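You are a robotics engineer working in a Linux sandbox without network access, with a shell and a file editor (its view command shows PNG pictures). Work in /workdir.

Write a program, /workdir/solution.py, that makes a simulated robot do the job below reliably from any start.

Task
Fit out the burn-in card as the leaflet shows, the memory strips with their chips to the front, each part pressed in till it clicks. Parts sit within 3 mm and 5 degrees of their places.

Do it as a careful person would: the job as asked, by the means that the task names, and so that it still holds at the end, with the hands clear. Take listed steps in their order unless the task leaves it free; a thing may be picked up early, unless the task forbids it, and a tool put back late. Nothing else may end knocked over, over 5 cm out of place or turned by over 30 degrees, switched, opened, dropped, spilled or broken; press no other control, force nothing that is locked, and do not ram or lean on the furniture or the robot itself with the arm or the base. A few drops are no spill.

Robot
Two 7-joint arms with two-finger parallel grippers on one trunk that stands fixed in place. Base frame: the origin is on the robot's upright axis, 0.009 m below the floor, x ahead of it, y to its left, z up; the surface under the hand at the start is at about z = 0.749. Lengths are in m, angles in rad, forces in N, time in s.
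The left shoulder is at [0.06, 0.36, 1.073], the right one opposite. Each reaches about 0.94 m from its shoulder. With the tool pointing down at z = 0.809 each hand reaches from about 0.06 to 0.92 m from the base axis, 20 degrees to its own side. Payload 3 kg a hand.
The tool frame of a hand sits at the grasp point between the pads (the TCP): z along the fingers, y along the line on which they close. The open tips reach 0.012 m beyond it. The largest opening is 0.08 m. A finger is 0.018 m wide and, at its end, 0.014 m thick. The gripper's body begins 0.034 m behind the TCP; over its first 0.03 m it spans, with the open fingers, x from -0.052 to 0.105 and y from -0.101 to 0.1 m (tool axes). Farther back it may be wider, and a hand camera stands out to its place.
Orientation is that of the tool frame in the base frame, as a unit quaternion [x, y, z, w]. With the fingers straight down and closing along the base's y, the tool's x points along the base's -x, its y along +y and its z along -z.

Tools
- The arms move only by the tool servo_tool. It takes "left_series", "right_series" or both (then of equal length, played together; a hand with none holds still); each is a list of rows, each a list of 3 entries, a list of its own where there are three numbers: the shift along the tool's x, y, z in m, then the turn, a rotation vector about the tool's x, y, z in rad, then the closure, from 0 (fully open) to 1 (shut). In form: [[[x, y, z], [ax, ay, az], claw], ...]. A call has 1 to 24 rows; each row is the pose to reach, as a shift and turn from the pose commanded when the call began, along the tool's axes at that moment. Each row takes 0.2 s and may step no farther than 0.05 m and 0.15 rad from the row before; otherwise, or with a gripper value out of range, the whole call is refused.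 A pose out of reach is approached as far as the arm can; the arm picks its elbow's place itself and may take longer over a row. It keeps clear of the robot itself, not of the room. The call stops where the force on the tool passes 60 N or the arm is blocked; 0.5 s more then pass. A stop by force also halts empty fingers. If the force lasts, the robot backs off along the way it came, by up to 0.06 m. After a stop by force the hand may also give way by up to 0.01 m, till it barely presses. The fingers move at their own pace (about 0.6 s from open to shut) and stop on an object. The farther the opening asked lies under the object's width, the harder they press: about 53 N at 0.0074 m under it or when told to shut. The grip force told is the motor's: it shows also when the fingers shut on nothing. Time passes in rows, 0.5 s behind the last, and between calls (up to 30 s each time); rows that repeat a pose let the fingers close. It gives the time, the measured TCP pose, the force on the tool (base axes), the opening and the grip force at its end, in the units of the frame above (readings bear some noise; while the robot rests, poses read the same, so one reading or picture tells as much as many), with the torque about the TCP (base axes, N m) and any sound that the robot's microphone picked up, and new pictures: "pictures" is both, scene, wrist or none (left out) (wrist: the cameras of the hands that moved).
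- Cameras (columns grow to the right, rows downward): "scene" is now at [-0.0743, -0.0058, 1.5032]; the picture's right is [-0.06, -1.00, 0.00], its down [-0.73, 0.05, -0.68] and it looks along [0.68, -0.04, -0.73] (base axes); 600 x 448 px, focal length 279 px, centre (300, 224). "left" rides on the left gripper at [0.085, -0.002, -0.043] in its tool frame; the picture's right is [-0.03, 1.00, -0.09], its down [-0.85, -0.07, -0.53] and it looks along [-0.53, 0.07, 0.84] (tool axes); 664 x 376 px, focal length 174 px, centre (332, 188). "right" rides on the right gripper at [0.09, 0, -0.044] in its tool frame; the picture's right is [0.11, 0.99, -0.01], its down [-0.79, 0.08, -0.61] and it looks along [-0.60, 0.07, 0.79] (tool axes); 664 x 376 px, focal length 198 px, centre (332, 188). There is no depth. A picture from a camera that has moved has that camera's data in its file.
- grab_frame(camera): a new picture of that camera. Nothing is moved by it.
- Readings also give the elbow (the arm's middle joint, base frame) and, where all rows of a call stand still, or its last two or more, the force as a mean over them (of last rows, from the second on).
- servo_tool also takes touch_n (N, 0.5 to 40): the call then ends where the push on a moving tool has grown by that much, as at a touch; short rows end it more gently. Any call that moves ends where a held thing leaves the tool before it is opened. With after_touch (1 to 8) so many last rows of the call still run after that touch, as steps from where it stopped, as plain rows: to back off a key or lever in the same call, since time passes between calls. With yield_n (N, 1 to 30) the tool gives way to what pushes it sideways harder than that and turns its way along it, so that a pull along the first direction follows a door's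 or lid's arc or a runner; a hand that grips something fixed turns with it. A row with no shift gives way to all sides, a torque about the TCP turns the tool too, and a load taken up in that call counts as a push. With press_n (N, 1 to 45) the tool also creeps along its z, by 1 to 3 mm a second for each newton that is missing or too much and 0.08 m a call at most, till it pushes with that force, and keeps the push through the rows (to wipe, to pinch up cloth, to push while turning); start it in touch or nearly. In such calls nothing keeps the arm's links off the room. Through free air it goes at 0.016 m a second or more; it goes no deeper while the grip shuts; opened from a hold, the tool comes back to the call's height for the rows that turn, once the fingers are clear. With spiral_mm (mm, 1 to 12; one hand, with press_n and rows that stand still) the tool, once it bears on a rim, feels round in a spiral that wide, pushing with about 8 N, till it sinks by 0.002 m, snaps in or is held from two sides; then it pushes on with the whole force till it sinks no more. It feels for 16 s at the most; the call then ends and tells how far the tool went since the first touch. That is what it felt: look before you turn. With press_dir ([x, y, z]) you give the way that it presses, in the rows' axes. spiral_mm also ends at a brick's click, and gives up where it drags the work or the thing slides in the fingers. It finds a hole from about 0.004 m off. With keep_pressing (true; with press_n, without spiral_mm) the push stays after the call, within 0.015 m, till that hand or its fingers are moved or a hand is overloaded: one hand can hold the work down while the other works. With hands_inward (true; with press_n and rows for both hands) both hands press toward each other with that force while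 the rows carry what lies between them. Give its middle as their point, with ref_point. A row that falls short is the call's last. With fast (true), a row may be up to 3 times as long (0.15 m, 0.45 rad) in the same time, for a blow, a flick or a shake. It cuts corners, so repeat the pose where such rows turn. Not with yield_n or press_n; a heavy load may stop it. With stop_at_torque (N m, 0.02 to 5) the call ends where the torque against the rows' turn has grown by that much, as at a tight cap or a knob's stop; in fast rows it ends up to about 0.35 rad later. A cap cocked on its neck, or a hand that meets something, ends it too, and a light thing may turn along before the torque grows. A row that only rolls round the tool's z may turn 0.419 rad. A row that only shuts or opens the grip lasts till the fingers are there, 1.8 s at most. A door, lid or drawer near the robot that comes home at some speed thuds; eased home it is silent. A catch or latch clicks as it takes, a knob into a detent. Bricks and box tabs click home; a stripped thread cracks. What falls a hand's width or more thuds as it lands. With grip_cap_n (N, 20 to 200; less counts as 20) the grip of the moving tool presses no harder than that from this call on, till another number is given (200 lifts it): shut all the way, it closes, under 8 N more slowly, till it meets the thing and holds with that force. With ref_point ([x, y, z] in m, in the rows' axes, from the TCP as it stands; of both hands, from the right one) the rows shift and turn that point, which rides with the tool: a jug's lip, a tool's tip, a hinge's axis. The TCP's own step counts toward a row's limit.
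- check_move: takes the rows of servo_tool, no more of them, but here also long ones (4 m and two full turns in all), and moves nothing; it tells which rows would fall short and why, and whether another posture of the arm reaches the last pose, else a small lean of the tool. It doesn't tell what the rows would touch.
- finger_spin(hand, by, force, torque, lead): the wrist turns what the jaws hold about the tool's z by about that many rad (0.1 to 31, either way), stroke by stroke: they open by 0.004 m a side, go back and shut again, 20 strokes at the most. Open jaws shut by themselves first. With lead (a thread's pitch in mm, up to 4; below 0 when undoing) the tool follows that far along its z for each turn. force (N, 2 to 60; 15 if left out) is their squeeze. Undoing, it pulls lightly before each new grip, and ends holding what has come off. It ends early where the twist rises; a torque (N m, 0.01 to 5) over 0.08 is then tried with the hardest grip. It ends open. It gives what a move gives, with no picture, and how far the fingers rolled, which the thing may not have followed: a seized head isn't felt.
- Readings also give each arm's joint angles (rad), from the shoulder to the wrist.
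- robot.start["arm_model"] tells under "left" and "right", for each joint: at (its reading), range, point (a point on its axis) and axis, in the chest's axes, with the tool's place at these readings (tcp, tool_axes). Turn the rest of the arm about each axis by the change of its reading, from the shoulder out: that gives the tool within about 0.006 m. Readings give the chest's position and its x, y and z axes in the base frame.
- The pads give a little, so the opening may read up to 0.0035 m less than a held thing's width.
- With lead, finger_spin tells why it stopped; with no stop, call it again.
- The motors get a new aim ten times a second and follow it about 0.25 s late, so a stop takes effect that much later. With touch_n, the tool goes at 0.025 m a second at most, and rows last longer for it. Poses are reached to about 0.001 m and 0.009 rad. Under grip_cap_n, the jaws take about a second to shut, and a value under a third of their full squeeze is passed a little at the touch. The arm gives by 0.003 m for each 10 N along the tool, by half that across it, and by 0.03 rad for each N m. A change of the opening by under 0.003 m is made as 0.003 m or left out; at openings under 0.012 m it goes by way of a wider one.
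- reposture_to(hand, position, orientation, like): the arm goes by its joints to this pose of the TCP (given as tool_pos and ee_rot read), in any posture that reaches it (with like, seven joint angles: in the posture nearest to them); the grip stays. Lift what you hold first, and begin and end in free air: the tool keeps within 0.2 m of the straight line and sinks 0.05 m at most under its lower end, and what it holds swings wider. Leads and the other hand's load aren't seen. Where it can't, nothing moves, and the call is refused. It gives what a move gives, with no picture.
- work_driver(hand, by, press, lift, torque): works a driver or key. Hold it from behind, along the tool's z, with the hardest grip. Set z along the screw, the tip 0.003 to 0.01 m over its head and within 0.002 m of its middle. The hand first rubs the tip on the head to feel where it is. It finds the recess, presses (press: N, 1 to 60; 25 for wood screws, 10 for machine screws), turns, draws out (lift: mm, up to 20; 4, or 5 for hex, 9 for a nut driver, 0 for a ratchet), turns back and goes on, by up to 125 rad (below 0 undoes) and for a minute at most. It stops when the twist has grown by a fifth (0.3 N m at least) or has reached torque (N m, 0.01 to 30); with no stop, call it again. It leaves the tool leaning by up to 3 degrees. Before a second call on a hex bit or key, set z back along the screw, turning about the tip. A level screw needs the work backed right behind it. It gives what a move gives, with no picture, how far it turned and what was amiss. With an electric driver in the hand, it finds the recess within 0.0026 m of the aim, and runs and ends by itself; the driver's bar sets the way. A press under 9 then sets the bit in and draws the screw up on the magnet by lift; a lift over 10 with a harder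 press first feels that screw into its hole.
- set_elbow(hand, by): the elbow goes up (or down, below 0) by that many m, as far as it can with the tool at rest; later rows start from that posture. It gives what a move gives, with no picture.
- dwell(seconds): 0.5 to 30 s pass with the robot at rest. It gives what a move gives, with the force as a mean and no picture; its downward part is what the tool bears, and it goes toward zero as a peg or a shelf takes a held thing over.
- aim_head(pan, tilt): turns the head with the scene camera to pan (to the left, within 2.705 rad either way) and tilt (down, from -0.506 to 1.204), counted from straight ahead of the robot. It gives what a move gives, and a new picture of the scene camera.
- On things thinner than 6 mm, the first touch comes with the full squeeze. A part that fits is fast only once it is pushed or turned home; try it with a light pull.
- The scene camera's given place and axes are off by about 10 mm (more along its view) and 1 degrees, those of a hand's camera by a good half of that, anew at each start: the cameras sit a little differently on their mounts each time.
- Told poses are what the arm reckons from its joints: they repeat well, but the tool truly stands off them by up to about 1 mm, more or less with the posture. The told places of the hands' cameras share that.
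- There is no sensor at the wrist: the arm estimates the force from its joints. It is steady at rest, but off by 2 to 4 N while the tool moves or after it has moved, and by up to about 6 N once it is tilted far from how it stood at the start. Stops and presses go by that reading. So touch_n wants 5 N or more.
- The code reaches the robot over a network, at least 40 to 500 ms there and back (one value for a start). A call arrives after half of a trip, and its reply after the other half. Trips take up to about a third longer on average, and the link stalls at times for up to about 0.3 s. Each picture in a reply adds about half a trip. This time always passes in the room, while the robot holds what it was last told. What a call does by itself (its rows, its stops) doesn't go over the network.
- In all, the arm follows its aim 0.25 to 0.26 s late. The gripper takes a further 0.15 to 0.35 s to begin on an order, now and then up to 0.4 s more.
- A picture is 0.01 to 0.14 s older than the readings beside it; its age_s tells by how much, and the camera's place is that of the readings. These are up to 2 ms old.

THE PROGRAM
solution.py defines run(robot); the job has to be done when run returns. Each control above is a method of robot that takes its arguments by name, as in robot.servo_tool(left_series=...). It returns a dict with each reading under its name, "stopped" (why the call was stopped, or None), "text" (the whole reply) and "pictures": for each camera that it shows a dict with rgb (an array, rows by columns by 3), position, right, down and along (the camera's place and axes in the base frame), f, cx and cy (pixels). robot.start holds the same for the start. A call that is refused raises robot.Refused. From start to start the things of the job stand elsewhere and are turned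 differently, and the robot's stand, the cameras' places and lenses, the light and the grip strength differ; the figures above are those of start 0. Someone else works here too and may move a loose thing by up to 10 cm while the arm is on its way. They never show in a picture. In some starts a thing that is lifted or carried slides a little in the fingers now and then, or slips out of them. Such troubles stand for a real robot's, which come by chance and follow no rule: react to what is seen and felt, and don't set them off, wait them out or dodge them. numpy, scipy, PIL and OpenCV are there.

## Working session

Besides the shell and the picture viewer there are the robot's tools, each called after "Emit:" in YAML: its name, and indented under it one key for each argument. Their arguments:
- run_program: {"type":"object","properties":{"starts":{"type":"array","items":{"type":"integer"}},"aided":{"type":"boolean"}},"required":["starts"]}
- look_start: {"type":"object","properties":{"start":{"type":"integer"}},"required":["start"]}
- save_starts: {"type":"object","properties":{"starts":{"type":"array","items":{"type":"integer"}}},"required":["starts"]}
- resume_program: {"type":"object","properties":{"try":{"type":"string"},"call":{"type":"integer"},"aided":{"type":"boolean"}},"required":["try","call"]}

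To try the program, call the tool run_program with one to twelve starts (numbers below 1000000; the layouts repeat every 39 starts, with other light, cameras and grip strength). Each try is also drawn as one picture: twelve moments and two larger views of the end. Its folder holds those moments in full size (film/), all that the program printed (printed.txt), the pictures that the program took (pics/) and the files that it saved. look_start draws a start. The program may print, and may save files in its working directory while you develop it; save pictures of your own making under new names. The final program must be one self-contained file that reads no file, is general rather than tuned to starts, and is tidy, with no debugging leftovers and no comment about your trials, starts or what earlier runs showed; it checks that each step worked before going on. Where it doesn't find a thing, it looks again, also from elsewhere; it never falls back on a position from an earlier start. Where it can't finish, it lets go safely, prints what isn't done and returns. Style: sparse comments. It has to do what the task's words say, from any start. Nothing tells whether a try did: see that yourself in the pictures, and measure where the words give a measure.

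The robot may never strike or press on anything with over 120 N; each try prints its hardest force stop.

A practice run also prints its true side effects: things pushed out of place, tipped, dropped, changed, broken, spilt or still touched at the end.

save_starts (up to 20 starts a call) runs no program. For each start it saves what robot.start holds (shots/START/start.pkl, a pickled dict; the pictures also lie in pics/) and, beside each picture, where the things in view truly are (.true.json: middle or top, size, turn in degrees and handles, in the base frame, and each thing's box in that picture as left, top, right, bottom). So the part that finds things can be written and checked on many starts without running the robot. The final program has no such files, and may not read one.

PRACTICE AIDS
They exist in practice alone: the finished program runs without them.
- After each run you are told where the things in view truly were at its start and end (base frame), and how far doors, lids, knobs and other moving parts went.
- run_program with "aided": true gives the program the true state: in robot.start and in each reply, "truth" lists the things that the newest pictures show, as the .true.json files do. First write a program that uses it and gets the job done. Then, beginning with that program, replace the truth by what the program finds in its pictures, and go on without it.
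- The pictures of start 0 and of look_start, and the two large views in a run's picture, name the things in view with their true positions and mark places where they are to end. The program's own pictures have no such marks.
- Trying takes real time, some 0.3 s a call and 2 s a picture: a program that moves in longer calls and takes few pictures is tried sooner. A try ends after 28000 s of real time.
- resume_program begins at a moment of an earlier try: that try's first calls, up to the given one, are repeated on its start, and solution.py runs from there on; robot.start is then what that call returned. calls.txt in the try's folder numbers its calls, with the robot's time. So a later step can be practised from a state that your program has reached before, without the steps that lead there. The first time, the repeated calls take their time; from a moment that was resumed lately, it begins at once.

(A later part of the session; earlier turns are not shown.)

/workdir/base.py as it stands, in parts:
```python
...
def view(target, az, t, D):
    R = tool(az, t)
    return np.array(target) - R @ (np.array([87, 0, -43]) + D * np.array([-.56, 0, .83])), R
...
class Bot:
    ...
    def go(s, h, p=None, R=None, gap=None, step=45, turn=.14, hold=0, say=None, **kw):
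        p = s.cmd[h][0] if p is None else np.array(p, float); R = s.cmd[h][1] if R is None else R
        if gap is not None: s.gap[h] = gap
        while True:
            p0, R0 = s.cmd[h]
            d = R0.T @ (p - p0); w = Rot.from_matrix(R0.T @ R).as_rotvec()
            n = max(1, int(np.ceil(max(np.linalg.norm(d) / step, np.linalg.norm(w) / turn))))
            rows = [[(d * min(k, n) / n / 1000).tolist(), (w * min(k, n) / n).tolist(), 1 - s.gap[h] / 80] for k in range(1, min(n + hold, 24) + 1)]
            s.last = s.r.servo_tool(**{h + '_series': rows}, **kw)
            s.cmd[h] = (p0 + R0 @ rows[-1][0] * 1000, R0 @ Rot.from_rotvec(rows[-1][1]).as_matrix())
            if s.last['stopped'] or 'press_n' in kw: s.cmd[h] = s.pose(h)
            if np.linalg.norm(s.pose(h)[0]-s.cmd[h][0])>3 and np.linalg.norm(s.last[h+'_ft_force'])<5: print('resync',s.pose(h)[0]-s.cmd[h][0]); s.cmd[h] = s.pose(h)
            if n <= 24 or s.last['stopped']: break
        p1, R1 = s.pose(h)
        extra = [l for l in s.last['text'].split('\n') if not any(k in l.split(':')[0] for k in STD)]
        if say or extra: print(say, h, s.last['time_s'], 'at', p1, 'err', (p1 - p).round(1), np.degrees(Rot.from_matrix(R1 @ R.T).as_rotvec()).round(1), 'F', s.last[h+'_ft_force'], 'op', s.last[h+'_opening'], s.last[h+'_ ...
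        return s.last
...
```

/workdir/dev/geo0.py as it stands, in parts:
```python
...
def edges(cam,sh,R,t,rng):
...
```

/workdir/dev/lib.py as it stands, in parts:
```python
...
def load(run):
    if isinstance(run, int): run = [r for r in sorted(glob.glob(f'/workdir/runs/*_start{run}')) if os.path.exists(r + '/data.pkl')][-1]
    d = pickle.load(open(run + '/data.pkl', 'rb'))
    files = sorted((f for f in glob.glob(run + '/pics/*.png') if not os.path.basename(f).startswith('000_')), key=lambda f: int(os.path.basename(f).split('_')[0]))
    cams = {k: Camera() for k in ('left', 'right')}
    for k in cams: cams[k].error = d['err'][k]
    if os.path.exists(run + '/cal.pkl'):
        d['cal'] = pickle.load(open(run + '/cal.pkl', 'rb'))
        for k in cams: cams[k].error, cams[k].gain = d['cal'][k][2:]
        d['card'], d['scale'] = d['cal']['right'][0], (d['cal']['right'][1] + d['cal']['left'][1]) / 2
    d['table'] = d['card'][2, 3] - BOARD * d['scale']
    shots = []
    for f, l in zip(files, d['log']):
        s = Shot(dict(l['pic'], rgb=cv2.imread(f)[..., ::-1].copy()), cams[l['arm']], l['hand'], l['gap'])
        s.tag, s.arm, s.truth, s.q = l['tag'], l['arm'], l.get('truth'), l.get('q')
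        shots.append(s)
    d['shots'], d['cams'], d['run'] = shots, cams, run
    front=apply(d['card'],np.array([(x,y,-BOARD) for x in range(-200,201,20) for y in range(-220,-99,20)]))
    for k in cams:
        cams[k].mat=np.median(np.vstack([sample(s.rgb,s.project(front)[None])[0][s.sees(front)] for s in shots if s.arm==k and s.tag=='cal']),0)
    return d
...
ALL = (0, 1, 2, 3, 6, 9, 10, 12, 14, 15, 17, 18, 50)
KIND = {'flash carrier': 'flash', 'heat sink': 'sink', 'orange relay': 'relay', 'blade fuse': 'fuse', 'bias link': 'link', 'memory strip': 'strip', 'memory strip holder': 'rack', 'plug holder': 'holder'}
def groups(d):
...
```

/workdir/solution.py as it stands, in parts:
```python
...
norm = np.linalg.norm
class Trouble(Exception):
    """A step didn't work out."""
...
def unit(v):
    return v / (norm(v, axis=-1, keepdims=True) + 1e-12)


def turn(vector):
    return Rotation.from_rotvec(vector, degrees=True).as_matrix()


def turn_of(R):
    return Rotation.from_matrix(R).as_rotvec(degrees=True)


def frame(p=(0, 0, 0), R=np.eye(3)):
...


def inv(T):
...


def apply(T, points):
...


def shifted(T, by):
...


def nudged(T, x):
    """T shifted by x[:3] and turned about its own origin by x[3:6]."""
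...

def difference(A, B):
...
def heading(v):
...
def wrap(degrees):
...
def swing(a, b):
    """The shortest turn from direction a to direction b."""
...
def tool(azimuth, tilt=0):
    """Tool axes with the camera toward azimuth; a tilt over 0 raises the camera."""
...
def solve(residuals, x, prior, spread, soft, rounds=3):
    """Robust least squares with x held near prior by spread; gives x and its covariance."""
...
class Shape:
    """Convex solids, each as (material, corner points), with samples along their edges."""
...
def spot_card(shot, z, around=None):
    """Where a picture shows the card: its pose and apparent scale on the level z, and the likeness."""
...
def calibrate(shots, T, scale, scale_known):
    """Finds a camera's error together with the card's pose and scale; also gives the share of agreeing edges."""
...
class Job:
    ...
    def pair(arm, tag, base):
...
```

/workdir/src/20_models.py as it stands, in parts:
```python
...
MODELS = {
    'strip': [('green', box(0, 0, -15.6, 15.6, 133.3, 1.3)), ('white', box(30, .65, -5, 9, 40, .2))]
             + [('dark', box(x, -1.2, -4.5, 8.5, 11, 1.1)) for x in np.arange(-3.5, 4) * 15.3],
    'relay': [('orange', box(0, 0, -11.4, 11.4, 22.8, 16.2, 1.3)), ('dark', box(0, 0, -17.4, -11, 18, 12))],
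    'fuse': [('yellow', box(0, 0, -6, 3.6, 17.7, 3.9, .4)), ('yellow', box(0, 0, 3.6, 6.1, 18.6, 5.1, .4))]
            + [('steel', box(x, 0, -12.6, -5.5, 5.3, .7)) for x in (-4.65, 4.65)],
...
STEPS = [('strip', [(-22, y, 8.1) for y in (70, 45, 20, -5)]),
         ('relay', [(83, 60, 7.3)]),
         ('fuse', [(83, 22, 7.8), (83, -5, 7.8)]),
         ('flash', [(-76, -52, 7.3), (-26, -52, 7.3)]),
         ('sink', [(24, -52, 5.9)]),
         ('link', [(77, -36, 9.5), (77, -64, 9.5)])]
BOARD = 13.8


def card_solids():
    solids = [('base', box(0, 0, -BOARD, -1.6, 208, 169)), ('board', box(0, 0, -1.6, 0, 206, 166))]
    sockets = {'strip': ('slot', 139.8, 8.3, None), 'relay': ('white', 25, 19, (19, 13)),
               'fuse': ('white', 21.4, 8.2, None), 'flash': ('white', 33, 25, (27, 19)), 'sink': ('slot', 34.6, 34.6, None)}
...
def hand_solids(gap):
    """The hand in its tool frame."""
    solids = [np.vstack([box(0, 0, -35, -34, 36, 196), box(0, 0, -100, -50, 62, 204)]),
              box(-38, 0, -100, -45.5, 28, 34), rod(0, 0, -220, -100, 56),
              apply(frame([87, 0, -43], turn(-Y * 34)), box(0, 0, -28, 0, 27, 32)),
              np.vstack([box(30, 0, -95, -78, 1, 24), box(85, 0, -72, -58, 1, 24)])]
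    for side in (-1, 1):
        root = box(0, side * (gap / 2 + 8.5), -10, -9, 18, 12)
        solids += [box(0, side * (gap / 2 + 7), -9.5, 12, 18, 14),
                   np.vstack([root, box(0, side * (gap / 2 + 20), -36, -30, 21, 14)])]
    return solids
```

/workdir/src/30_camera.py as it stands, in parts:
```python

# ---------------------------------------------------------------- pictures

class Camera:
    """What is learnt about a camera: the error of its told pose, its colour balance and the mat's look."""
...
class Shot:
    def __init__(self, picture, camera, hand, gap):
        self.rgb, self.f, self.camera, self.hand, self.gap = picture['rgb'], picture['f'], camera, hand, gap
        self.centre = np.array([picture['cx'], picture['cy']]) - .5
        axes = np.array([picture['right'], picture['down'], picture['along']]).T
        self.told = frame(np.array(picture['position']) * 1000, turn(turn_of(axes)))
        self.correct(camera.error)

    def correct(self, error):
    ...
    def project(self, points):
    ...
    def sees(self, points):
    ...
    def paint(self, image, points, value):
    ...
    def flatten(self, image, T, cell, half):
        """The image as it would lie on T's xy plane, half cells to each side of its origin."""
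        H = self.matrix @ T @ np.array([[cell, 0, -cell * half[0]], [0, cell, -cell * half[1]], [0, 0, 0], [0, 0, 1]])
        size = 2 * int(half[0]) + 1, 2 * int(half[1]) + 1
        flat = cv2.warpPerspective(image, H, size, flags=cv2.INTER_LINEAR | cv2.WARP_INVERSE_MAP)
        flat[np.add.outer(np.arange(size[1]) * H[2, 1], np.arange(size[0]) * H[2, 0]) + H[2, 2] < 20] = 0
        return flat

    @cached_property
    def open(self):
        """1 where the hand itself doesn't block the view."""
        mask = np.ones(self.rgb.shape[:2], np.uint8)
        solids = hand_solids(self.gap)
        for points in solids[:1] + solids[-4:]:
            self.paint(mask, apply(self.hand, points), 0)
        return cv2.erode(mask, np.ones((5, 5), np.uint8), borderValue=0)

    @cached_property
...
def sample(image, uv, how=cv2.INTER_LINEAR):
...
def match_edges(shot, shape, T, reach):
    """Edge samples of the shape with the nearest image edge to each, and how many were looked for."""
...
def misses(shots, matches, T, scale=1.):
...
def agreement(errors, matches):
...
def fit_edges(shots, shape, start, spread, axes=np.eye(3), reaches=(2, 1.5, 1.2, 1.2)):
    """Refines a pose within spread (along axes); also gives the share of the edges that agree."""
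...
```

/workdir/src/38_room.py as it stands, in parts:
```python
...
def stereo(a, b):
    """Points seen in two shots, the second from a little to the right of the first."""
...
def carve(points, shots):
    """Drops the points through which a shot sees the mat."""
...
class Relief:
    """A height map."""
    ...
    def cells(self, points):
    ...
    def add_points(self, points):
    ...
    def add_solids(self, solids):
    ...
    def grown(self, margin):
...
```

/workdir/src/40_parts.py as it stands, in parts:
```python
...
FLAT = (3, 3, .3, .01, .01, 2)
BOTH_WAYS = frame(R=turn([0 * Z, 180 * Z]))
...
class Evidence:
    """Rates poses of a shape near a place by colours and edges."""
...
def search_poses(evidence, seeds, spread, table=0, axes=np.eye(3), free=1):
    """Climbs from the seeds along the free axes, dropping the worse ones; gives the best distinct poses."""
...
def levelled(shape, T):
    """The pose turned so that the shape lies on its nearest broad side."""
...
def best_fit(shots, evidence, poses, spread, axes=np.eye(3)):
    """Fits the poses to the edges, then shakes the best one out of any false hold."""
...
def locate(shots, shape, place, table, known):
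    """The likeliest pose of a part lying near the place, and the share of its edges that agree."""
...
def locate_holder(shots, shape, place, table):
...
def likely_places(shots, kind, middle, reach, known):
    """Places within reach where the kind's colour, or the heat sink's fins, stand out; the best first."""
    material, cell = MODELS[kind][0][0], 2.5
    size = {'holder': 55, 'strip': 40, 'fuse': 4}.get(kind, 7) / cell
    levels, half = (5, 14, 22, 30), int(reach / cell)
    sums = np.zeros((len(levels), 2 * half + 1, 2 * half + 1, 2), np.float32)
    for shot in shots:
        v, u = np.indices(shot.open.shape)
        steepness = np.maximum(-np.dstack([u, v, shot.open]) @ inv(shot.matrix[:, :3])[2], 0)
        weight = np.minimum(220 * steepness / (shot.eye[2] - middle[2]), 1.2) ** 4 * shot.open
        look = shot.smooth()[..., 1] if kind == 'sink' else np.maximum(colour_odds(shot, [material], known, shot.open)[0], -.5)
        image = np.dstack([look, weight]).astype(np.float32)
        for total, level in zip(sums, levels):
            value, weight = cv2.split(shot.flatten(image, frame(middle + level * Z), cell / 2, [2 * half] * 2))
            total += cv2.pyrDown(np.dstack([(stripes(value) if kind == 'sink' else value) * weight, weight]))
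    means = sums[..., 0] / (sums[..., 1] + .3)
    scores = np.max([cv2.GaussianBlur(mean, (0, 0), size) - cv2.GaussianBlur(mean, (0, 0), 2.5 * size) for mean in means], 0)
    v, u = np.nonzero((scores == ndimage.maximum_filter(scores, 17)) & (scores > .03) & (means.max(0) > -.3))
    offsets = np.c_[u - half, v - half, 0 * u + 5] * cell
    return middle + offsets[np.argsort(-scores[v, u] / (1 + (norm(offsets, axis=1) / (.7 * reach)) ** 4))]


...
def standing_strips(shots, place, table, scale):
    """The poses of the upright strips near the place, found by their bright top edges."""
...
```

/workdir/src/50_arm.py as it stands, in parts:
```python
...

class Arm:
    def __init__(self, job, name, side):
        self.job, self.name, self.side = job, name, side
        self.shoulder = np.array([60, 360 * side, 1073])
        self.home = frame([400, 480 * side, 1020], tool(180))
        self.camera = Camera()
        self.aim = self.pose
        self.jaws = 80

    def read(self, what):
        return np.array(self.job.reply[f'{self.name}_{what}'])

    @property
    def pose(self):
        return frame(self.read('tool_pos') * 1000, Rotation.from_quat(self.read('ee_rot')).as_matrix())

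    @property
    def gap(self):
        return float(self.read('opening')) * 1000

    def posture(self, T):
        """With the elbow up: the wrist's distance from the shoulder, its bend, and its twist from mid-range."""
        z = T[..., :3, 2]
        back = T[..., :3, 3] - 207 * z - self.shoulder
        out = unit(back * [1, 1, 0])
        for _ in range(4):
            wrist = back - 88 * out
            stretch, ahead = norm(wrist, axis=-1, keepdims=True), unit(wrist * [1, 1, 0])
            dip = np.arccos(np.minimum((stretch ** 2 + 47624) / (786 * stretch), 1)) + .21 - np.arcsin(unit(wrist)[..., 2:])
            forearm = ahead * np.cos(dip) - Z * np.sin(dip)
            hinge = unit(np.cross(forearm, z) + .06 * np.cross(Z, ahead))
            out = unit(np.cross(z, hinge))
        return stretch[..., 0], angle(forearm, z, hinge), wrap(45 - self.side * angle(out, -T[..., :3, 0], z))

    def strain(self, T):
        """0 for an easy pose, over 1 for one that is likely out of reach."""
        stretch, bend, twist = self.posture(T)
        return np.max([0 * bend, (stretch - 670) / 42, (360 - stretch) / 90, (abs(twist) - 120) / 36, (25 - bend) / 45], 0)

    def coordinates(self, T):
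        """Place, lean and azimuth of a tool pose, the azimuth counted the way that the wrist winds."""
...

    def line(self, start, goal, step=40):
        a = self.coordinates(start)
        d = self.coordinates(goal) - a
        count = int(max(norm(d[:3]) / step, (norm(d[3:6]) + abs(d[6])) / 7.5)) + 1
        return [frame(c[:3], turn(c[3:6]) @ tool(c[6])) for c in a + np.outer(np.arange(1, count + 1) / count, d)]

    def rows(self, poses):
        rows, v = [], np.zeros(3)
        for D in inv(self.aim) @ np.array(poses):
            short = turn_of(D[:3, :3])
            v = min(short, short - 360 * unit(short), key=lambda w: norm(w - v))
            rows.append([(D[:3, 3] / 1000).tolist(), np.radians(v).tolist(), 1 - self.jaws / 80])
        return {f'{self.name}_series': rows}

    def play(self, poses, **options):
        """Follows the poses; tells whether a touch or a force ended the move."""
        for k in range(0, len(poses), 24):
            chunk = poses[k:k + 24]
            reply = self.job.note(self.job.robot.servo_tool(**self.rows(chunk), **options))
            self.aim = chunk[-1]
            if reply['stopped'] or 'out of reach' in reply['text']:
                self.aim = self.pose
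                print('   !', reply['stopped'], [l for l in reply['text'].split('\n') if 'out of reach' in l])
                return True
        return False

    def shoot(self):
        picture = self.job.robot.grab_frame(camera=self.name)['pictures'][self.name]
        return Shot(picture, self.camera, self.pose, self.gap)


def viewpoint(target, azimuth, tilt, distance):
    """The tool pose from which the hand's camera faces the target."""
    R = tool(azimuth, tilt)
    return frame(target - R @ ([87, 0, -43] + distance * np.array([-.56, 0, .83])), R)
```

```bash
cd /workdir && python3 - <<'E'
p='src/20_models.py'; s=open(p).read()
s=s.replace("BOARD = 13.8\n","""BOARD = 13.8
# How far each part goes into its socket, and the size of the body by which it is held.
PLUNGE = {'strip': 6, 'relay': 6, 'fuse': 6.2, 'flash': 6.2, 'sink': 3.9, 'link': 9.5}
BODY = {'strip': (133.3, 2.4, 31.2), 'relay': (22.8, 16.2, 22.8), 'fuse': (18.2, 4.4, 12.1),
        'flash': (31, 26.9, 13.7), 'sink': (28, 28, 22), 'link': (28.9, 9, 17.8)}
""")
s=s.replace('"""The hand in its tool frame."""','"""The hand in its tool frame; the last four solids are the fingers."""')
open(p,'w').write(s)
p='src/30_camera.py'; s=open(p).read()
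a=s.index("    @cached_property\n    def open"); b=s.index("    @cached_property\n    def bare")
s=s[:a]+'''    def cover(self, solids):
        """Takes the solids out of the open part of the view."""
        mask = np.ones_like(self.open)
        for points in solids:
            self.paint(mask, points, 0)
        self.open &= cv2.erode(mask, np.ones((5, 5), np.uint8), borderValue=0)

'''+s[b:]
s=s.replace('''    def __init__(self, picture, camera, hand, gap):
        self.rgb, self.f, self.camera, self.hand, self.gap = picture['rgb'], picture['f'], camera, hand, gap
''','''    def __init__(self, picture, camera, base):
        self.rgb, self.f, self.camera = picture['rgb'], picture['f'], camera
        self.open = np.ones(self.rgb.shape[:2], np.uint8)
''').replace("self.told = frame(","self.told = base @ frame(")
open(p,'w').write(s)
p='dev/lib.py'; s=open(p).read()
s=s.replace("cams[l['arm']], l['hand'], l['gap'])","cams[l['arm']], np.eye(4))\n        h=hand_solids(l['gap']); s.cover([apply(l['hand'],q) for q in h[:1]+h[-4:]])")
open(p,'w').write(s)
E
cat >> src/40_parts.py <<'E'


def locate_held(shots, shape, poses):
    """A part's pose in the tool frame, from the other hand's shots, which are all off by one small shift.

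    Also gives the share of the edges that agree and that shift, in the camera's axes.
    """
    def residuals(x):
        for shot in shots:
            shot.correct(shot.camera.error + np.r_[x[6:], 0, 0, 0])
        return misses(shots, matches, nudged(T, x))

    slides = itertools.product(range(-6, 7, 3), [0], range(-6, 13, 3), [0], range(-48, 49, 8), [0])
    slides = nudged(np.eye(4), np.array(list(slides)))
    evidence = Evidence(shots, shape, poses[0][:3, 3], ())
    found = search_poses(evidence, np.vstack([slides @ T for T in poses]), 1.5, free=[1, .2, 1, 0, 1, 0])
    T, _ = best_fit(shots, evidence, [*poses, *found], [2, 1, 2, 1, 5, 1])
    x = np.zeros(9)
    for reach in (4, 3, 2, 1.5, 1.2):
        residuals(x)
        matches = [match_edges(shot, shape, nudged(T, x), reach) for shot in shots]
        x, _ = solve(residuals, x, 0, [2, 1, 2, 2, 5, 2, .5, .5, .5], reach / 4)
    return nudged(T, x), agreement(residuals(x) * .7, matches), x[6:]
E
cat > src/45_bench.py <<'E'


# ---------------------------------------------------------------- the bench

class Bench:
    """What is known of the card, the plug holder and everything else on the bench."""

    def __init__(self):
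        self.card, self.scale, self.holder = frame([650, 0, 755]), 1., None
        self.fitted, self.pairs, self.cloud = [], [], np.zeros((0, 3))
        self.chart()

    @property
    def table(self):
        return self.card[2, 3] - BOARD * self.scale

    def shape(self, kind):
        return shape_of(kind, self.scale)

    def seats(self, kind, mouth):
        """The poses in which a part may sit in its socket."""
        seat = self.card @ frame((mouth - PLUNGE[kind] * Z) * self.scale - self.shape(kind).corners[:, 2].min() * Z)
        return seat @ BOTH_WAYS[:1 if kind == 'strip' else 2]

    def card_solids(self):
        solids = [(material, points * self.scale) for material, points in card_solids()]
        return solids + [solid for kind, T in self.fitted for solid in placed(self.shape(kind).solids, T)]

    def known(self):
        holder = [] if self.holder is None else placed(self.shape('holder').solids, self.holder)
        return placed(self.card_solids(), self.card) + holder

    def see(self, shots):
        """Takes in stereo pairs of shots."""
        points = np.vstack([stereo(a, b) for a, b in zip(shots[::2], shots[1::2])])
        points = np.vstack([self.cloud, points[points[:, 2] > self.table + 3]])
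        _, distinct = np.unique((points / 1.4).astype(int) @ [2 ** 24, 2 ** 12, 1], return_index=True)
        self.cloud = carve(points[distinct], shots)
        self.chart()

    def beside(self, solids, margin):
        """The cloud without the points over or under the solids."""
        return self.cloud[Relief(*AREA).add_solids(solids).grown(margin).depth(self.cloud) < -500]

    def chart(self, modelled=(), margin=5, others=()):
        """Draws the height maps, in which the others stand in for the cloud at the modelled solids."""
        self.exact = Relief(*AREA, self.table).add_solids([points for _, points in self.known()] + list(others))
        cloud = self.beside([apply(self.card, self.card_solids()[0][1]), *modelled], margin)
        self.seen = Relief(*AREA).add_points(cloud[self.exact.grown(4).depth(cloud) < 0])
        heights = np.maximum(self.seen.heights, np.where(self.exact.heights > self.table + .1, self.exact.heights, -1e3))
        self.near, self.wide = Relief(*AREA, heights).grown(3), Relief(*AREA, np.maximum(heights, self.table)).grown(12)

    def crowding(self, poses, gap):
        """A cost for how near the hand comes to things in each pose; endless where it would hit them."""
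        costs = []
        for k in range(0, len(poses), 200):
            fingers, body = (apply(poses[k:k + 200], points) for points in hand_points(round(gap)))
            hits = (self.exact.depth(fingers).max(1) > .5) | (self.near.depth(body).max(1) > 0)
            hits |= body[..., 2].min(1) < self.table + 3
            cost = np.clip(self.near.depth(fingers), 0, 6).sum(1) / 120 + np.clip(self.seen.depth(fingers), 0, 8).sum(1) / 25
            costs += list(np.where(hits, np.inf, cost + np.clip(self.wide.depth(body).max(1), 0, 12) / 8))
        return np.array(costs)

    def in_sight(self, place, eyes):
        rays = place + 12 * Z + unit(eyes - place)[:, None] * np.arange(45, 200, 4)[:, None]
        return (self.near.depth(rays) > 0).sum(1) < 2


@lru_cache
def shape_of(kind, scale):
    return Shape(MODELS[kind], scale, {'holder': 3, 'strip': 2}.get(kind, 1.2))


def placed(solids, T):
    return [(material, apply(T, points)) for material, points in solids]


# ---------------------------------------------------------------- ways to hold a part

AREA = (200, -750), (1200, 750), 1.5
SLACK = 7


def skin(solids, spacing):
    points, random = [], np.random.default_rng(0)
    for corners in solids:
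        for a, b, c in corners[ConvexHull(corners).simplices]:
            points += list(random.dirichlet([.5] * 3, int(2 * norm(np.cross(b - a, c - a)) / spacing ** 2)) @ [a, b, c])
    _, distinct = np.unique(np.round(np.array(points) / spacing), axis=0, return_index=True)
    return np.vstack([*solids, np.array(points)[distinct]])


@lru_cache
def hand_points(gap):
    solids = hand_solids(gap)
    return skin(solids[-4:], 3.5), skin(solids[:-4], 15)


@lru_cache
def hand_relief(gap):
    """The room that a hand takes up while it comes along its z and closes to the gap."""
    area, solids = ((-200, -200), (200, 200), .5), hand_solids(gap)
    relief = Relief(*area).add_solids(solids[-4:] + hand_solids(gap + SLACK)[-4:]).grown(1.2)
    relief.heights = np.maximum(relief.heights, Relief(*area).add_solids(solids[:-4]).grown(6).heights)
    return relief


def hold_costs(grips, half):
    """Costs of tool poses in a part's frame: for a weak hold, and for pressing the part in like that."""
    weak, awkward = [], []
    for grip in grips:
        across = np.eye(3)[abs(grip[:3, 1]).argmax()]
        face = face_points(tuple(half * (1 - across)))
        x, _, z = ((face - grip[:3, 3]) @ grip[:3, :3]).T
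        contact = face[(abs(x) < 9) & (z > -9.5) & (z < 12)]
        share = len(contact) / min(len(face), 1100)
        middle = contact.mean(0) if len(contact) else half
        weak.append(2.5 * max(1 - share, 0) ** 2 + norm(middle) / 40 if share > .17 or half[0] > 50 and share > .12 else np.inf)
        awkward.append(norm(middle[:2]) * (6 / half[0]) + 8 * (1 + grip[2, 2]) if grip[2, 2] < -.74 else np.inf)
    return np.array(weak), np.array(awkward)


@lru_cache
def face_points(half):
    return np.array(list(itertools.product(*[np.linspace(-h, h, int(4 * h) + 1) for h in half])))


@lru_cache
def grips_of(kind, scale):
    """For each way of closing on the part: the width, tool poses in the part's frame, and their two costs."""
    half, groups = np.array(BODY[kind]) * scale / 2, []
    sides = (0, 10, 20, 32, 45) if kind == 'strip' else (0, 4, 8, 10, 12)
    offsets = itertools.product(sorted({*sides, *np.negative(sides)}), [0], np.array([-7, -4, -2.5, -1, .8, 2, 4, 6.5]) - 12)
    offsets = frame(list(offsets))
    for axis in (Y, Z) if kind == 'strip' else (X, Y):
        width, start = 2 * half @ axis, Y if axis[2] else -Z
        turns = [turn(axis * k) @ np.c_[np.cross(way * axis, start), way * axis, start]
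                 for k in range(0, 360, 10) for way in (1, -1)]
        grips = (frame(R=np.array(turns))[:, None] @ offsets).reshape(-1, 4, 4)
        closed = Relief((-200, -200), (200, 200), .5).add_solids(hand_solids(width + 2.6))
        grips = grips[[closed.depth(apply(T, shape_of(kind, scale).edge)).max() < -2 for T in inv(grips)]]
        weak, awkward = hold_costs(grips, half)
        groups.append((width, *(each[weak < np.inf] for each in (grips, weak, awkward))))
    return groups


def best_takers(grips, width, takers):
    """For each grip, the cheapest of the takers (cost, width, grip) for which it leaves room, and the cost."""
    costs, choices = np.full(len(grips), np.inf), np.zeros(len(grips), int)
    points = np.vstack([*hand_points(round(width)), hand_points(round(width + SLACK))[0]])
    tips = np.array([(x, y * (width / 2 + 1), z) for x in (-8, 8) for y in (-1, 1) for z in (-9, 2, 11)])
    for index, (cost, other_width, other) in enumerate(takers):
        apart = np.degrees(np.arccos(np.clip(grips[:, :3, 2] @ other[:3, 2], -1, 1)))
        total = cost + ((apart - 85) / 35) ** 2
        k = np.flatnonzero((apart > 45) & (total < costs - .1))
        for some in (tips, points[::12], points):
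            k = k[hand_relief(other_width).depth(apply(inv(other) @ grips[k], some)).max(1) < 0]
        costs[k], choices[k] = total[k], index
    return costs, choices
E
python3 - <<'E'
p='/workdir/src/50_arm.py'; s=open(p).read()
a=s.index('class Arm:'); b=s.index('    def posture'); c=s.index('    def line(')
s=s[:a]+'''class Arm:
    def __init__(self, job, name, side):
        self.job, self.name, self.side = job, name, side
        self.shoulder = np.array([60, 360 * side, 1073])
        self.home = frame([400, 480 * side, 1020], tool(180))
        self.camera, self.offset = Camera(), np.zeros(3)
        self.aim, self.jaws = self.pose, 80
        self.load = self.grip = None

    def read(self, what):
        return np.array(self.job.reply[f'{self.name}_{what}'])

    @property
    def other(self):
        return next(arm for arm in self.job.arms if arm is not self)

    @property
    def pose(self):
        return frame(self.read('tool_pos') * 1000 + self.offset, Rotation.from_quat(self.read('ee_rot')).as_matrix())

    @property
    def gap(self):
        return float(self.read('opening')) * 1000

    @property
    def carried(self):
        return [apply(inv(self.grip), self.load.corners)] if self.load else []

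'''+s[b:c].replace("""        return np.max([0 * bend, (stretch - 670) / 42, (360 - stretch) / 90, (abs(twist) - 120) / 36, (25 - bend) / 45], 0)""","""        x, y, _ = np.moveaxis(T[..., :3, 3] - 207 * T[..., :3, 2], -1, 0)
        return np.max([0 * bend, (stretch - 670) / 42, (360 - stretch) / 90, (abs(twist) - 120) / 36, (25 - bend) / 45,
                       (330 - x) / 70, (-self.side * y - 130) / 100], 0)""")+'''    def line(self, start, goal, step=40):
        a = self.coordinates(start)
        d = self.coordinates(goal) - a
        count = int(max(norm(d[:3]) / step, (norm(d[3:6]) + abs(d[6])) / 7.5)) + 1
        return [frame(c[:3], turn(c[3:6]) @ tool(c[6])) for c in a + np.outer(np.arange(1, count + 1) / count, d)]

    def route(self, goal):
        """Up, across at a height that clears everything, and down."""
        fingers, body = hand_points(round(self.gap))
        points = np.vstack([fingers[::5], body] + ([skin(self.carried, 8)] if self.load else []))
        level = min(self.aim[2, 3], goal[2, 3])
        while True:
            start, end = (shifted(T, max(level - T[2, 3], 0) * Z) for T in (self.aim, goal))
            depth = self.job.bench.wide.depth(apply(np.array(self.line(start, end, 15)), points)).max() + 8
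            if depth < 0 or level > 1080:
                return self.line(self.aim, start) + self.line(start, end) + [end] + self.line(end, goal, 25) + [goal]
            level += depth + 3

    def rows(self, poses):
        rows, v = [], np.zeros(3)
        for D in inv(self.aim) @ np.array(poses):
            short = turn_of(D[:3, :3])
            v = min(short, short - 360 * unit(short), key=lambda w: norm(w - v))
            rows.append([(D[:3, 3] / 1000).tolist(), np.radians(v).tolist(), float(1 - self.jaws / 80)])
        return {f'{self.name}_series': rows}

    def reaches(self, goal):
        path = self.line(self.aim, goal)
        path = path[::-1][::len(path) // 6 + 1][::-1]
        text = self.job.robot.check_move(**self.rows(path + [goal]))['text']
        if 'short by' in text: log('check', len(path) + 1, np.round(self.posture(goal)), text[:300])  #D
        return 'short by' not in text or 'other arm' in text

    def play(self, poses, **options):
        """Follows the poses; tells whether the move ended early."""
        for k in range(0, len(poses), 24):
            chunk = poses[k:k + 24]
            reply = self.job.note(self.job.robot.servo_tool(**self.rows(chunk), **options))
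            early = bool(reply['stopped']) or 'out of reach' in reply['text']
            if early and not ('touch_n' in options and 'as much as' in str(reply['stopped'])): log('!', self.name, chunk[-1][:3, 3].round(), str(reply['stopped'])[:200], [l[:200] for l in reply['text'].split('\\n') if 'out of reach' in l])  #D
            self.aim = self.pose if early else chunk[-1]
            if self.load and self.gap < min(self.held_gap / 2, self.held_gap - 1):
                raise Trouble('it slipped out of the fingers')
            if early:
                return True
        return False

    def go(self, goal, step=40):
        if self.play(self.line(self.aim, goal, step) + [goal]) and not self.is_at(goal):
            raise Trouble('the arm was held up')

    def is_at(self, goal):
        return norm(difference(self.pose, goal)) < 3

    def travel(self, goal, together=False):
        if not together and not self.other.is_at(self.other.home):
            self.other.travel(self.other.home, True)
        for _ in range(3):
            self.play(self.route(goal))
            if self.is_at(goal):
                return
            self.aim = self.pose
        raise Trouble('the arm was held up')

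    def come_in(self, goal):
        """Joins the other hand from the side."""
        self.travel(shifted(goal, [0, 120 * self.side, 30]), True)
        self.go(goal, 30)

    def back_off(self):
        self.go(shifted(self.aim, [0, 130 * self.side, 30]))

    def feel(self, way, step, force=7):
        """Shifts the tool till it meets something; gives the way that is left."""
        goal, rest = shifted(self.aim, way), self.read('ft_force')
        for _ in range(4):
            if not self.play(self.line(self.aim, goal, step), touch_n=force):
                return 0.
            left = (goal - self.pose)[:3, 3] @ unit(way)
            if norm(difference(self.pose, shifted(goal, -left * unit(way)))) < 2:
                self.aim = shifted(goal, -left * unit(way))
            if (rest - self.read('ft_force')) @ unit(way) > force / 2:
                break
        return left

    def set_jaws(self, gap, **options):
        self.jaws = gap
        self.play([self.aim] * 2, **options)

    def close_on(self, shape, T, width):
        """Grips the part at T; a strip is held only lightly by its edges."""
        edgewise = abs(self.aim[:3, 1] @ T[:3, 2]) > .7
        self.set_jaws(0, grip_cap_n=20 if edgewise else 200)
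        log('  closed', round(width, 1), round(self.gap, 1), self.read('grasp_force'), self.read('ft_force'))  #D
        if not max(width - 4, .4) < self.gap < width + 2:
            self.let_go(width + SLACK)
            raise Trouble('the fingers missed it')
        self.load, self.grip, self.held_gap = shape, centred(inv(T) @ self.pose), self.gap

    def let_go(self, gap=None):
        self.load = None
        self.set_jaws(gap or min(self.gap + SLACK + 1, 80))
        self.go(self.aim @ frame(-30 * Z), 8)

    def shoot(self, base=np.eye(4)):
        picture = self.job.robot.grab_frame(camera=self.name)['pictures'][self.name]
        shot, solids = Shot(picture, self.camera, base @ frame(self.offset)), hand_solids(self.gap)
        shot.cover([apply(base @ self.pose, points) for points in solids[:1] + solids[-4:] + self.carried])
        return shot

    def shoot_pair(self, baseline):
        first = self.shoot()
        self.go(self.aim @ frame(Y * baseline))
        return [first, self.shoot()]

    def views(self, place, distance, count, baseline):
        """Brings the camera to free viewpoints of the place, the first from above and the others from unlike sides."""
        bench, random = self.job.bench, self.job.random
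        choices = itertools.product(np.arange(0, 360, 20) + random.uniform(0, 20), (-15, 0, 15, 30, 45), (-22, 0, 14, 26), (1, 1.3))
        choices = np.array(list(choices))
        poses = np.array([viewpoint(place, azimuth, tilt, distance * far, down) for azimuth, tilt, down, far in choices])
        eyes = apply(poses, EYE[None])[:, 0]
        sights, strain = unit(eyes - place), np.maximum(self.strain(poses), self.strain(poses @ frame(Y * baseline)))
        costs = strain / 3 + abs(choices[:, 1]) / 250 + abs(choices[:, 2]) / 130 + choices[:, 3] + abs(self.posture(poses)[2]) / 900
        points = np.vstack([each[::3] for each in hand_points(80)])
        points = np.vstack([points, points + Y * baseline])
        k = np.flatnonzero((strain < .9) & (sights[:, 2] > .62) & bench.in_sight(place, eyes) & (poses[:, 2, 3] > bench.table + 55))
        k, done = k[bench.wide.depth(apply(poses[k], points)).max(1) < -8], []
        while len(k) and len(done) < count:
            gain = np.min([np.minimum(norm(sights[k] - sight, axis=1), .6 + .4 * n) - .4 * n for n, sight in enumerate(done)], 0) \\
                if done else -np.maximum(norm(sights[k] - Z, axis=1), .15)
            best = k[np.argmax(2 * gain - costs[k])]
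            k = k[k != best]
            if self.reaches(poses[best]):
                self.travel(poses[best])
                if self.jaws < 80:
                    self.set_jaws(80)
                done.append(sights[best])
                yield

    def look(self, place, distance, count):
        baseline = distance / 5.8
        return [shot for _ in self.views(place, distance, count, baseline) for shot in self.shoot_pair(baseline)]


EYE = np.array([87., 0, -43])


def viewpoint(target, azimuth, tilt, distance, down=0):
    """The tool pose from which the hand's camera has the target that many degrees below its middle."""
    R, slant = tool(azimuth, tilt), np.radians(34 + down)
    return frame(target - R @ (EYE + distance * np.array([-np.sin(slant), 0, np.cos(slant)])), R)


def centred(grip):
    """The grip as it is once the fingers have squared and centred the part."""
    axis = np.round(grip[:3, 1])
    return nudged(grip, np.r_[-axis * (grip[:3, 3] @ axis), swing(grip[:3, 1], axis)])
'''
open(p,'w').write(s)
E
cat > /workdir/src/60_job.py <<'E'


# ---------------------------------------------------------------- the job

class Job:
    def __init__(self, robot):
        self.robot, self.reply, self.clicked = robot, robot.start, False
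        self.bench, self.random = Bench(), np.random.default_rng(0)
        self.arms = [Arm(self, 'right', -1), Arm(self, 'left', 1)]
        self.overview, self.survey_shots, self.leads, self.failed = [], [], {}, []
        self.kind = self.mouth = None

    def note(self, reply):
        self.reply = reply
        self.clicked |= 'snap' in str(reply.get('heard'))
        if reply.get('heard'): log('  heard', reply.get('heard'))  #D
        return reply

    @property
    def shape(self):
        return self.bench.shape(self.kind)

    @property
    def station(self):
        """Where the hands meet."""
        return np.array([480, 0, self.bench.table + 125])

    def nearest_arm(self, place):
        return min(self.arms, key=lambda arm: norm(place - arm.shoulder))

    # ------------------------------------------------------------ looking

    def look_down(self):
        """Takes pictures from above everything and finds the card roughly."""
        for reach in (0, 70, -70):
            self.overview = []
            for arm in self.arms:
                for y in (400, 60):
                    arm.travel(frame([550 - y / 6 + reach, y * arm.side, 1070], tool(180, 8)))
                    self.overview += arm.shoot_pair(60)
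            level = frame([650, 0, self.bench.card[2, 3]])
            card, _, likeness = max((spot_card(shot, level, 330) for shot in self.overview[2::4]), key=lambda found: found[2])
            log('card like', round(likeness, 2))  #D
            if likeness > .3:
                return card
        raise Trouble("the card isn't in sight")

    def set_up(self):
        """Finds the card and calibrates both hand cameras on it."""
        bench = self.bench
        bench.card, bench.scale, bench.cloud = self.look_down(), .97, np.zeros((0, 3))
        bench.see(self.overview)
        for arm in self.arms:
            middle, shots = heading(bench.card[:3, 3] - arm.shoulder) + 180 - 45 * arm.side, []
            for twist, tilt, distance in CALIBRATION_VIEWS:
                poses = np.array([viewpoint(bench.card[:3, 3], middle - arm.side * twist, tilt + lean, distance + more)
                                  for more in (0, 40) for lean in (0, -10, 10, -20, -30)])
                free = bench.wide.depth(apply(poses, np.vstack(hand_points(80)))).max(1) < -10
                for T in itertools.islice(filter(arm.reaches, poses[free & (arm.strain(poses) < .95)]), 1):
                    arm.travel(T)
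                    shots.append(arm.shoot())
            first = arm is self.arms[0]
            card, scale, share = calibrate(shots, bench.card, bench.scale, 4 if first else .1)
            log('cal', arm.name, len(shots), card[:3, 3], round(scale, 4), round(share, 2), arm.camera.error)  #D
            if share < .4:
                raise Trouble("the card's sockets can't be made out")
            if first:
                bench.card = card
            bench.scale = scale
            front = apply(card, np.array([(x, y, -BOARD) for x in range(-200, 201, 20) for y in range(-220, -99, 20)]))
            arm.camera.mat = np.median(np.vstack([sample(shot.rgb, shot.project(front)[None])[0, shot.sees(front)]
                                                  for shot in shots]), 0)
            arm.offset, arm.aim = arm.offset + (bench.card - card)[:3, 3], shifted(arm.aim, (bench.card - card)[:3, 3])

    def track_card(self, shots):
        """Updates the card's pose; tells whether it was found near where it was."""
        bench = self.bench
        shape = Shape(bench.card_solids(), spacing=2.5)
        for reaches in ((2, 1.5, 1.2), (8, 6, 4, 3, 2, 1.5, 1.2)):
            card, share = fit_edges(shots, shape, bench.card, FLAT, reaches=reaches)
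            log('  track', difference(card, bench.card)[[0, 1, 2, 5]], round(share, 2))  #D
            keep('track', shots, bench.card, card, list(bench.fitted))  #D
            if share > .35:
                bench.card = card
                return True
        return False

    def find_card_again(self):
        bench = self.bench
        bench.card = self.look_down()
        bench.chart()
        if not self.track_card(self.nearest_arm(bench.card[:3, 3]).look(bench.card[:3, 3], 220, 3)):
            raise Trouble("the card's sockets can't be made out")
        bench.chart()

    def survey(self):
        """Maps the bench around the card."""
        bench, shots = self.bench, []
        for spot in SURVEY + self.random.uniform(-40, 40, SURVEY.shape) * bool(self.survey_shots):
            place = apply(bench.card, np.r_[spot, -BOARD])
            shots += self.arms[int(spot[0] < 0)].look(place, 235, 1)
        for shot in self.overview:
            shot.correct(shot.camera.error)
        bench.cloud = np.zeros((0, 3))
        bench.see(self.overview)
        bench.cloud = bench.cloud[bench.cloud[:, 2] > bench.table + 60]
        self.survey_shots, self.leads, bench.holder = shots, {}, None
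        for place in self.likely_places('holder')[:2]:
            holder, share = locate_holder(self.shots_of(place), bench.shape('holder'), place, bench.table)
            log('holder', holder[:3, 3], round(share, 2), len(shots))  #D
            if share > .33:
                bench.holder = holder
                break
        bench.see(shots)
        keep('survey', shots, bench.cloud, bench.card, bench.holder, list(bench.fitted))  #D

    def likely_places(self, kind):
        bench = self.bench
        known = placed(bench.card_solids(), bench.card)
        places = likely_places(self.survey_shots[::2], kind, apply(bench.card, np.array([50, 0, -BOARD])), 500, known)
        return [place for place in places[:20] if bench.near.depth(place) < 55 and self.shots_of(place)]

    def shots_of(self, place):
        pairs = [pair for pair in zip(self.survey_shots[::2], self.survey_shots[1::2])
                 if pair[0].sees(place[None])[0] and self.bench.in_sight(place, pair[0].eye[None])[0]]
        return sum(sorted(pairs, key=lambda pair: norm(pair[0].eye - place))[:3], ())

    def sightings(self):
        """Looks closely at likely places; yields each place with the poses of the parts found there."""
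        bench, kind = self.bench, self.kind
        if kind not in self.leads:
            places = self.likely_places(kind)[:5]
            if kind != 'strip':
                fits = [locate(self.shots_of(place), self.shape, place, bench.table, bench.known()) for place in places]
                log('leads', [(T[:2, 3].round().tolist(), round(float(share), 2)) for T, share in fits])  #D
                places = [np.r_[T[:2, 3], bench.table + 5] for T, share in sorted(fits, key=lambda fit: -fit[1]) if share > .3]
            self.leads[kind] = [tuple(place) for place in places]
        for lead in self.leads[kind][:3]:
            place = np.array(lead)
            shots = self.nearest_arm(place).look(place + (20 if kind == 'strip' else 5) * Z, 150, 3)
            if len(shots) < 4:
                continue
            bench.see(shots)
            poses = standing_strips(shots, place, bench.table, bench.scale) if kind == 'strip' else []
            poses = [T for T in poses if not self.is_fitted(T)]
            keep('look', shots, kind, place, bench.table, bench.known())  #D
            if not poses:
                T, share = locate(shots, self.shape, place, bench.table, bench.known())
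                log('  locate', T[:3, 3], round(share, 2), off(self, T))  #D
                poses = [T] if share > .53 and not self.is_fitted(T) else []
            if poses:
                yield lead, poses

    def is_fitted(self, T):
        return any(norm((self.bench.card @ seat - T)[:3, 3]) < 8 for _, seat in self.bench.fitted)

    # ------------------------------------------------------------ planning

    def pose_costs(self, poses, gap):
        """For each arm, the costs of bringing its hand to the poses."""
        strains = {arm: np.maximum(arm.strain(poses), arm.strain(shifted(poses, 50 * Z))) for arm in self.arms}
        costs = np.full(len(poses), np.inf)
        k = np.flatnonzero((np.minimum(*strains.values()) < 1) & (poses[:, 2, 2] < -.55))
        costs[k] = self.bench.crowding(poses[k], gap)
        return {arm: np.where(strain < 1, costs + 2 * strain ** 2, np.inf) for arm, strain in strains.items()}

    def seat_costs(self, grips, width):
        """For each arm, the costs of pressing the part in with the grips, either way round."""
        costs = [self.pose_costs(seat @ grips, width + SLACK) for seat in self.bench.seats(self.kind, self.mouth)]
        return {arm: np.array([cost[arm] for cost in costs]) for arm in self.arms}

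    def weigh_seating(self):
        """Works out for each arm what each grip would cost at the socket, and the grips to take a part over with."""
        self.seating, self.takers = [], {arm: [] for arm in self.arms}
        for width, grips, weak, awkward in grips_of(self.kind, self.bench.scale):
            k = np.flatnonzero(awkward < 4.5)
            self.seating.append({arm: np.full(len(grips), np.inf) for arm in self.arms})
            for arm, costs in self.seat_costs(grips[k], width).items():
                self.seating[-1][arm][k] = costs = costs.min(0) + awkward[k] + weak[k]
                self.takers[arm] += [(costs[i], width, grips[k[i]]) for i in np.argsort(costs)[:120] if costs[i] < 8]
        for takers in self.takers.values():
            takers.sort(key=lambda taker: taker[0])

    def ways_to_pick(self, T):
        """Each way to pick up the part at T as (cost with what has to follow, arm, width, tool pose)."""
        ways = []
        for (width, grips, weak, _), seating in zip(grips_of(self.kind, self.bench.scale), self.seating):
            poses = T @ grips
            extra = weak + 6 * (1 + poses[:, 2, 2])
            for failed in self.failed:
                likeness = abs(poses[:, :3, 1] @ failed[:3, 1]) * (poses[:, :3, 2] @ failed[:3, 2])
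                extra = extra + 3 * likeness ** 8 * np.exp(-norm((poses - failed)[:, :3, 3], axis=1) / 15)
            for arm, costs in self.pose_costs(poses, width + SLACK).items():
                k = np.flatnonzero(costs + extra < min(costs + extra) + 6)
                onward = np.minimum(seating[arm][k], DETOUR)
                if len(k) and min((costs + extra)[k] + onward) > min(costs + extra) + HANDOVER:
                    onward = np.minimum(onward, best_takers(grips[k], width, self.takers[arm.other])[0] + HANDOVER)
                ways += [(cost, arm, width, pose) for cost, pose in zip((costs + extra)[k] + onward, poses[k])]
        return ways

    # ------------------------------------------------------------ handling

    def pick(self):
        bench, shape = self.bench, self.shape
        for lead, poses in self.sightings():
            solids, margin, ways = [apply(T, shape.corners) for T in poses], 12 if self.kind == 'strip' else 5, []
            for T, solid in zip(poses, solids):
                bench.chart(solids, margin, [other for other in solids if other is not solid])
                ways += [(*way, T) for way in self.ways_to_pick(T)]
            ways = sorted(ways, key=lambda way: way[0])
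            bench.chart()
            for cost, arm, width, pose, T in ways[:5] + ways[5:100:5]:
                if cost < 30 and arm.reaches(pose):
                    log('  pick', arm.name, round(cost, 1), 'w', round(width), 'tilt', round(norm(arm.coordinates(pose)[3:6])), 'grip', (inv(T) @ pose)[:3, 3], off(self, T))  #D
                    self.failed.append(pose)
                    self.take(arm, T, inv(T) @ pose, width)
                    if len(poses) == 1:
                        self.leads[self.kind].remove(lead)
                    bench.cloud = bench.beside([apply(T, shape.corners)], 3)
                    bench.chart()
                    return arm
            log('  no way', len(ways), ways[:1] and ways[0][0])  #D
        self.leads = None
        raise Trouble("it wasn't found where a hand can take it")

    def take(self, arm, T, grip, width):
        """Checks on the way down that the part is still at T, grips it and lifts it."""
        arm.travel(T @ grip @ frame(-45 * Z))
        shot = arm.shoot()
        seen, share = fit_edges([shot], self.shape, T, (1, 1, .3, .01, .01, 1), reaches=(3, 2, 1.5, 1.2))
        log('  confirm', difference(seen, T)[[0, 1, 2, 5]], round(share, 2))  #D
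        keep('confirm', [shot], self.kind, T)  #D
        if self.kind != 'strip':
            if share < .3:
                raise Trouble('it was moved')
            T = seen
        goal = T @ grip
        arm.set_jaws(width + SLACK)
        arm.go(goal @ frame(-45 * Z))
        grounded = self.bench.exact.depth(apply(goal, hand_points(round(width))[0])).max() > -1.6
        left = arm.feel(goal[:3, 2] * 30, 4)
        left = left + 15 if left else arm.feel(goal[:3, 2] * (15 + 3 * grounded), 1.5) - 3 * grounded
        log('  down', grounded, round(left, 1), arm.read('ft_force'))  #D
        if left > 2.5:
            arm.go(goal @ frame(-45 * Z), 8)
            raise Trouble('something is in the way of the fingers')
        if left:
            arm.go(shifted(arm.aim, .6 * Z))
        arm.close_on(self.shape, T, width)
        arm.go(shifted(arm.aim, 25 * Z), 4)

    def inspect(self, arm):
        """Shows the part to the other hand's camera to learn how it sits in the fingers."""
        viewer, shots = arm.other, []
        holding = frame(self.station, tool(-90 * arm.side, 55))
        middle = inv(arm.grip)[:3, 3] * [1, 1, 0]
        eye = apply(holding, np.array([140 if self.kind == 'strip' else 95, 0, 22]))
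        for roll in (60, 120, 175, 225):
            pose = holding @ frame(R=turn(Z * roll * arm.side)) @ frame(-middle)
            if shots:
                arm.go(pose)
            else:
                arm.travel(pose)
                viewer.jaws = 80
                viewer.come_in(viewpoint(eye, 90 * arm.side, 55, 0))
            shots.append(viewer.shoot(inv(arm.pose)))
            shots[-1].cover(hand_solids(arm.gap)[-4:])
        axes = (arm.pose @ shots[-1].pose)[:3, :3]
        viewer.back_off()
        keep('held', shots, self.kind, inv(arm.grip))  #D
        T, share, shift = locate_held(shots, self.shape, inv(arm.grip) @ BOTH_WAYS[:2 if self.kind == 'strip' else 1])
        log('  held', arm.name, difference(T, inv(arm.grip)).round(1), round(share, 2), (axes @ shift).round(1), off(self, arm.pose @ T))  #D
        if share < .4:
            raise Trouble("it can't be made out in the fingers")
        arm.grip = inv(T)
        return axes @ shift

    def hand_over(self, giver, mismatch):
        taker = giver.other
        takers = self.takers[taker]
        costs, choices = best_takers(giver.grip[None], giver.gap + 1, takers)
        if costs[0] == np.inf:
            raise Trouble("it can't be fitted as it is held")
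        _, width, grip = takers[choices[0]]
        a, b = giver.grip[:3, 2], grip[:3, 2]
        up, across = -unit(a + b), unit(b - a) * giver.side
        leans = np.array(list(itertools.product((-20, 0, 20), range(-45, 31, 15), (-30, -15, 0, 15, 30))))
        poses = frame(self.station, turn(leans) @ np.array([np.cross(across, up), across, up]))
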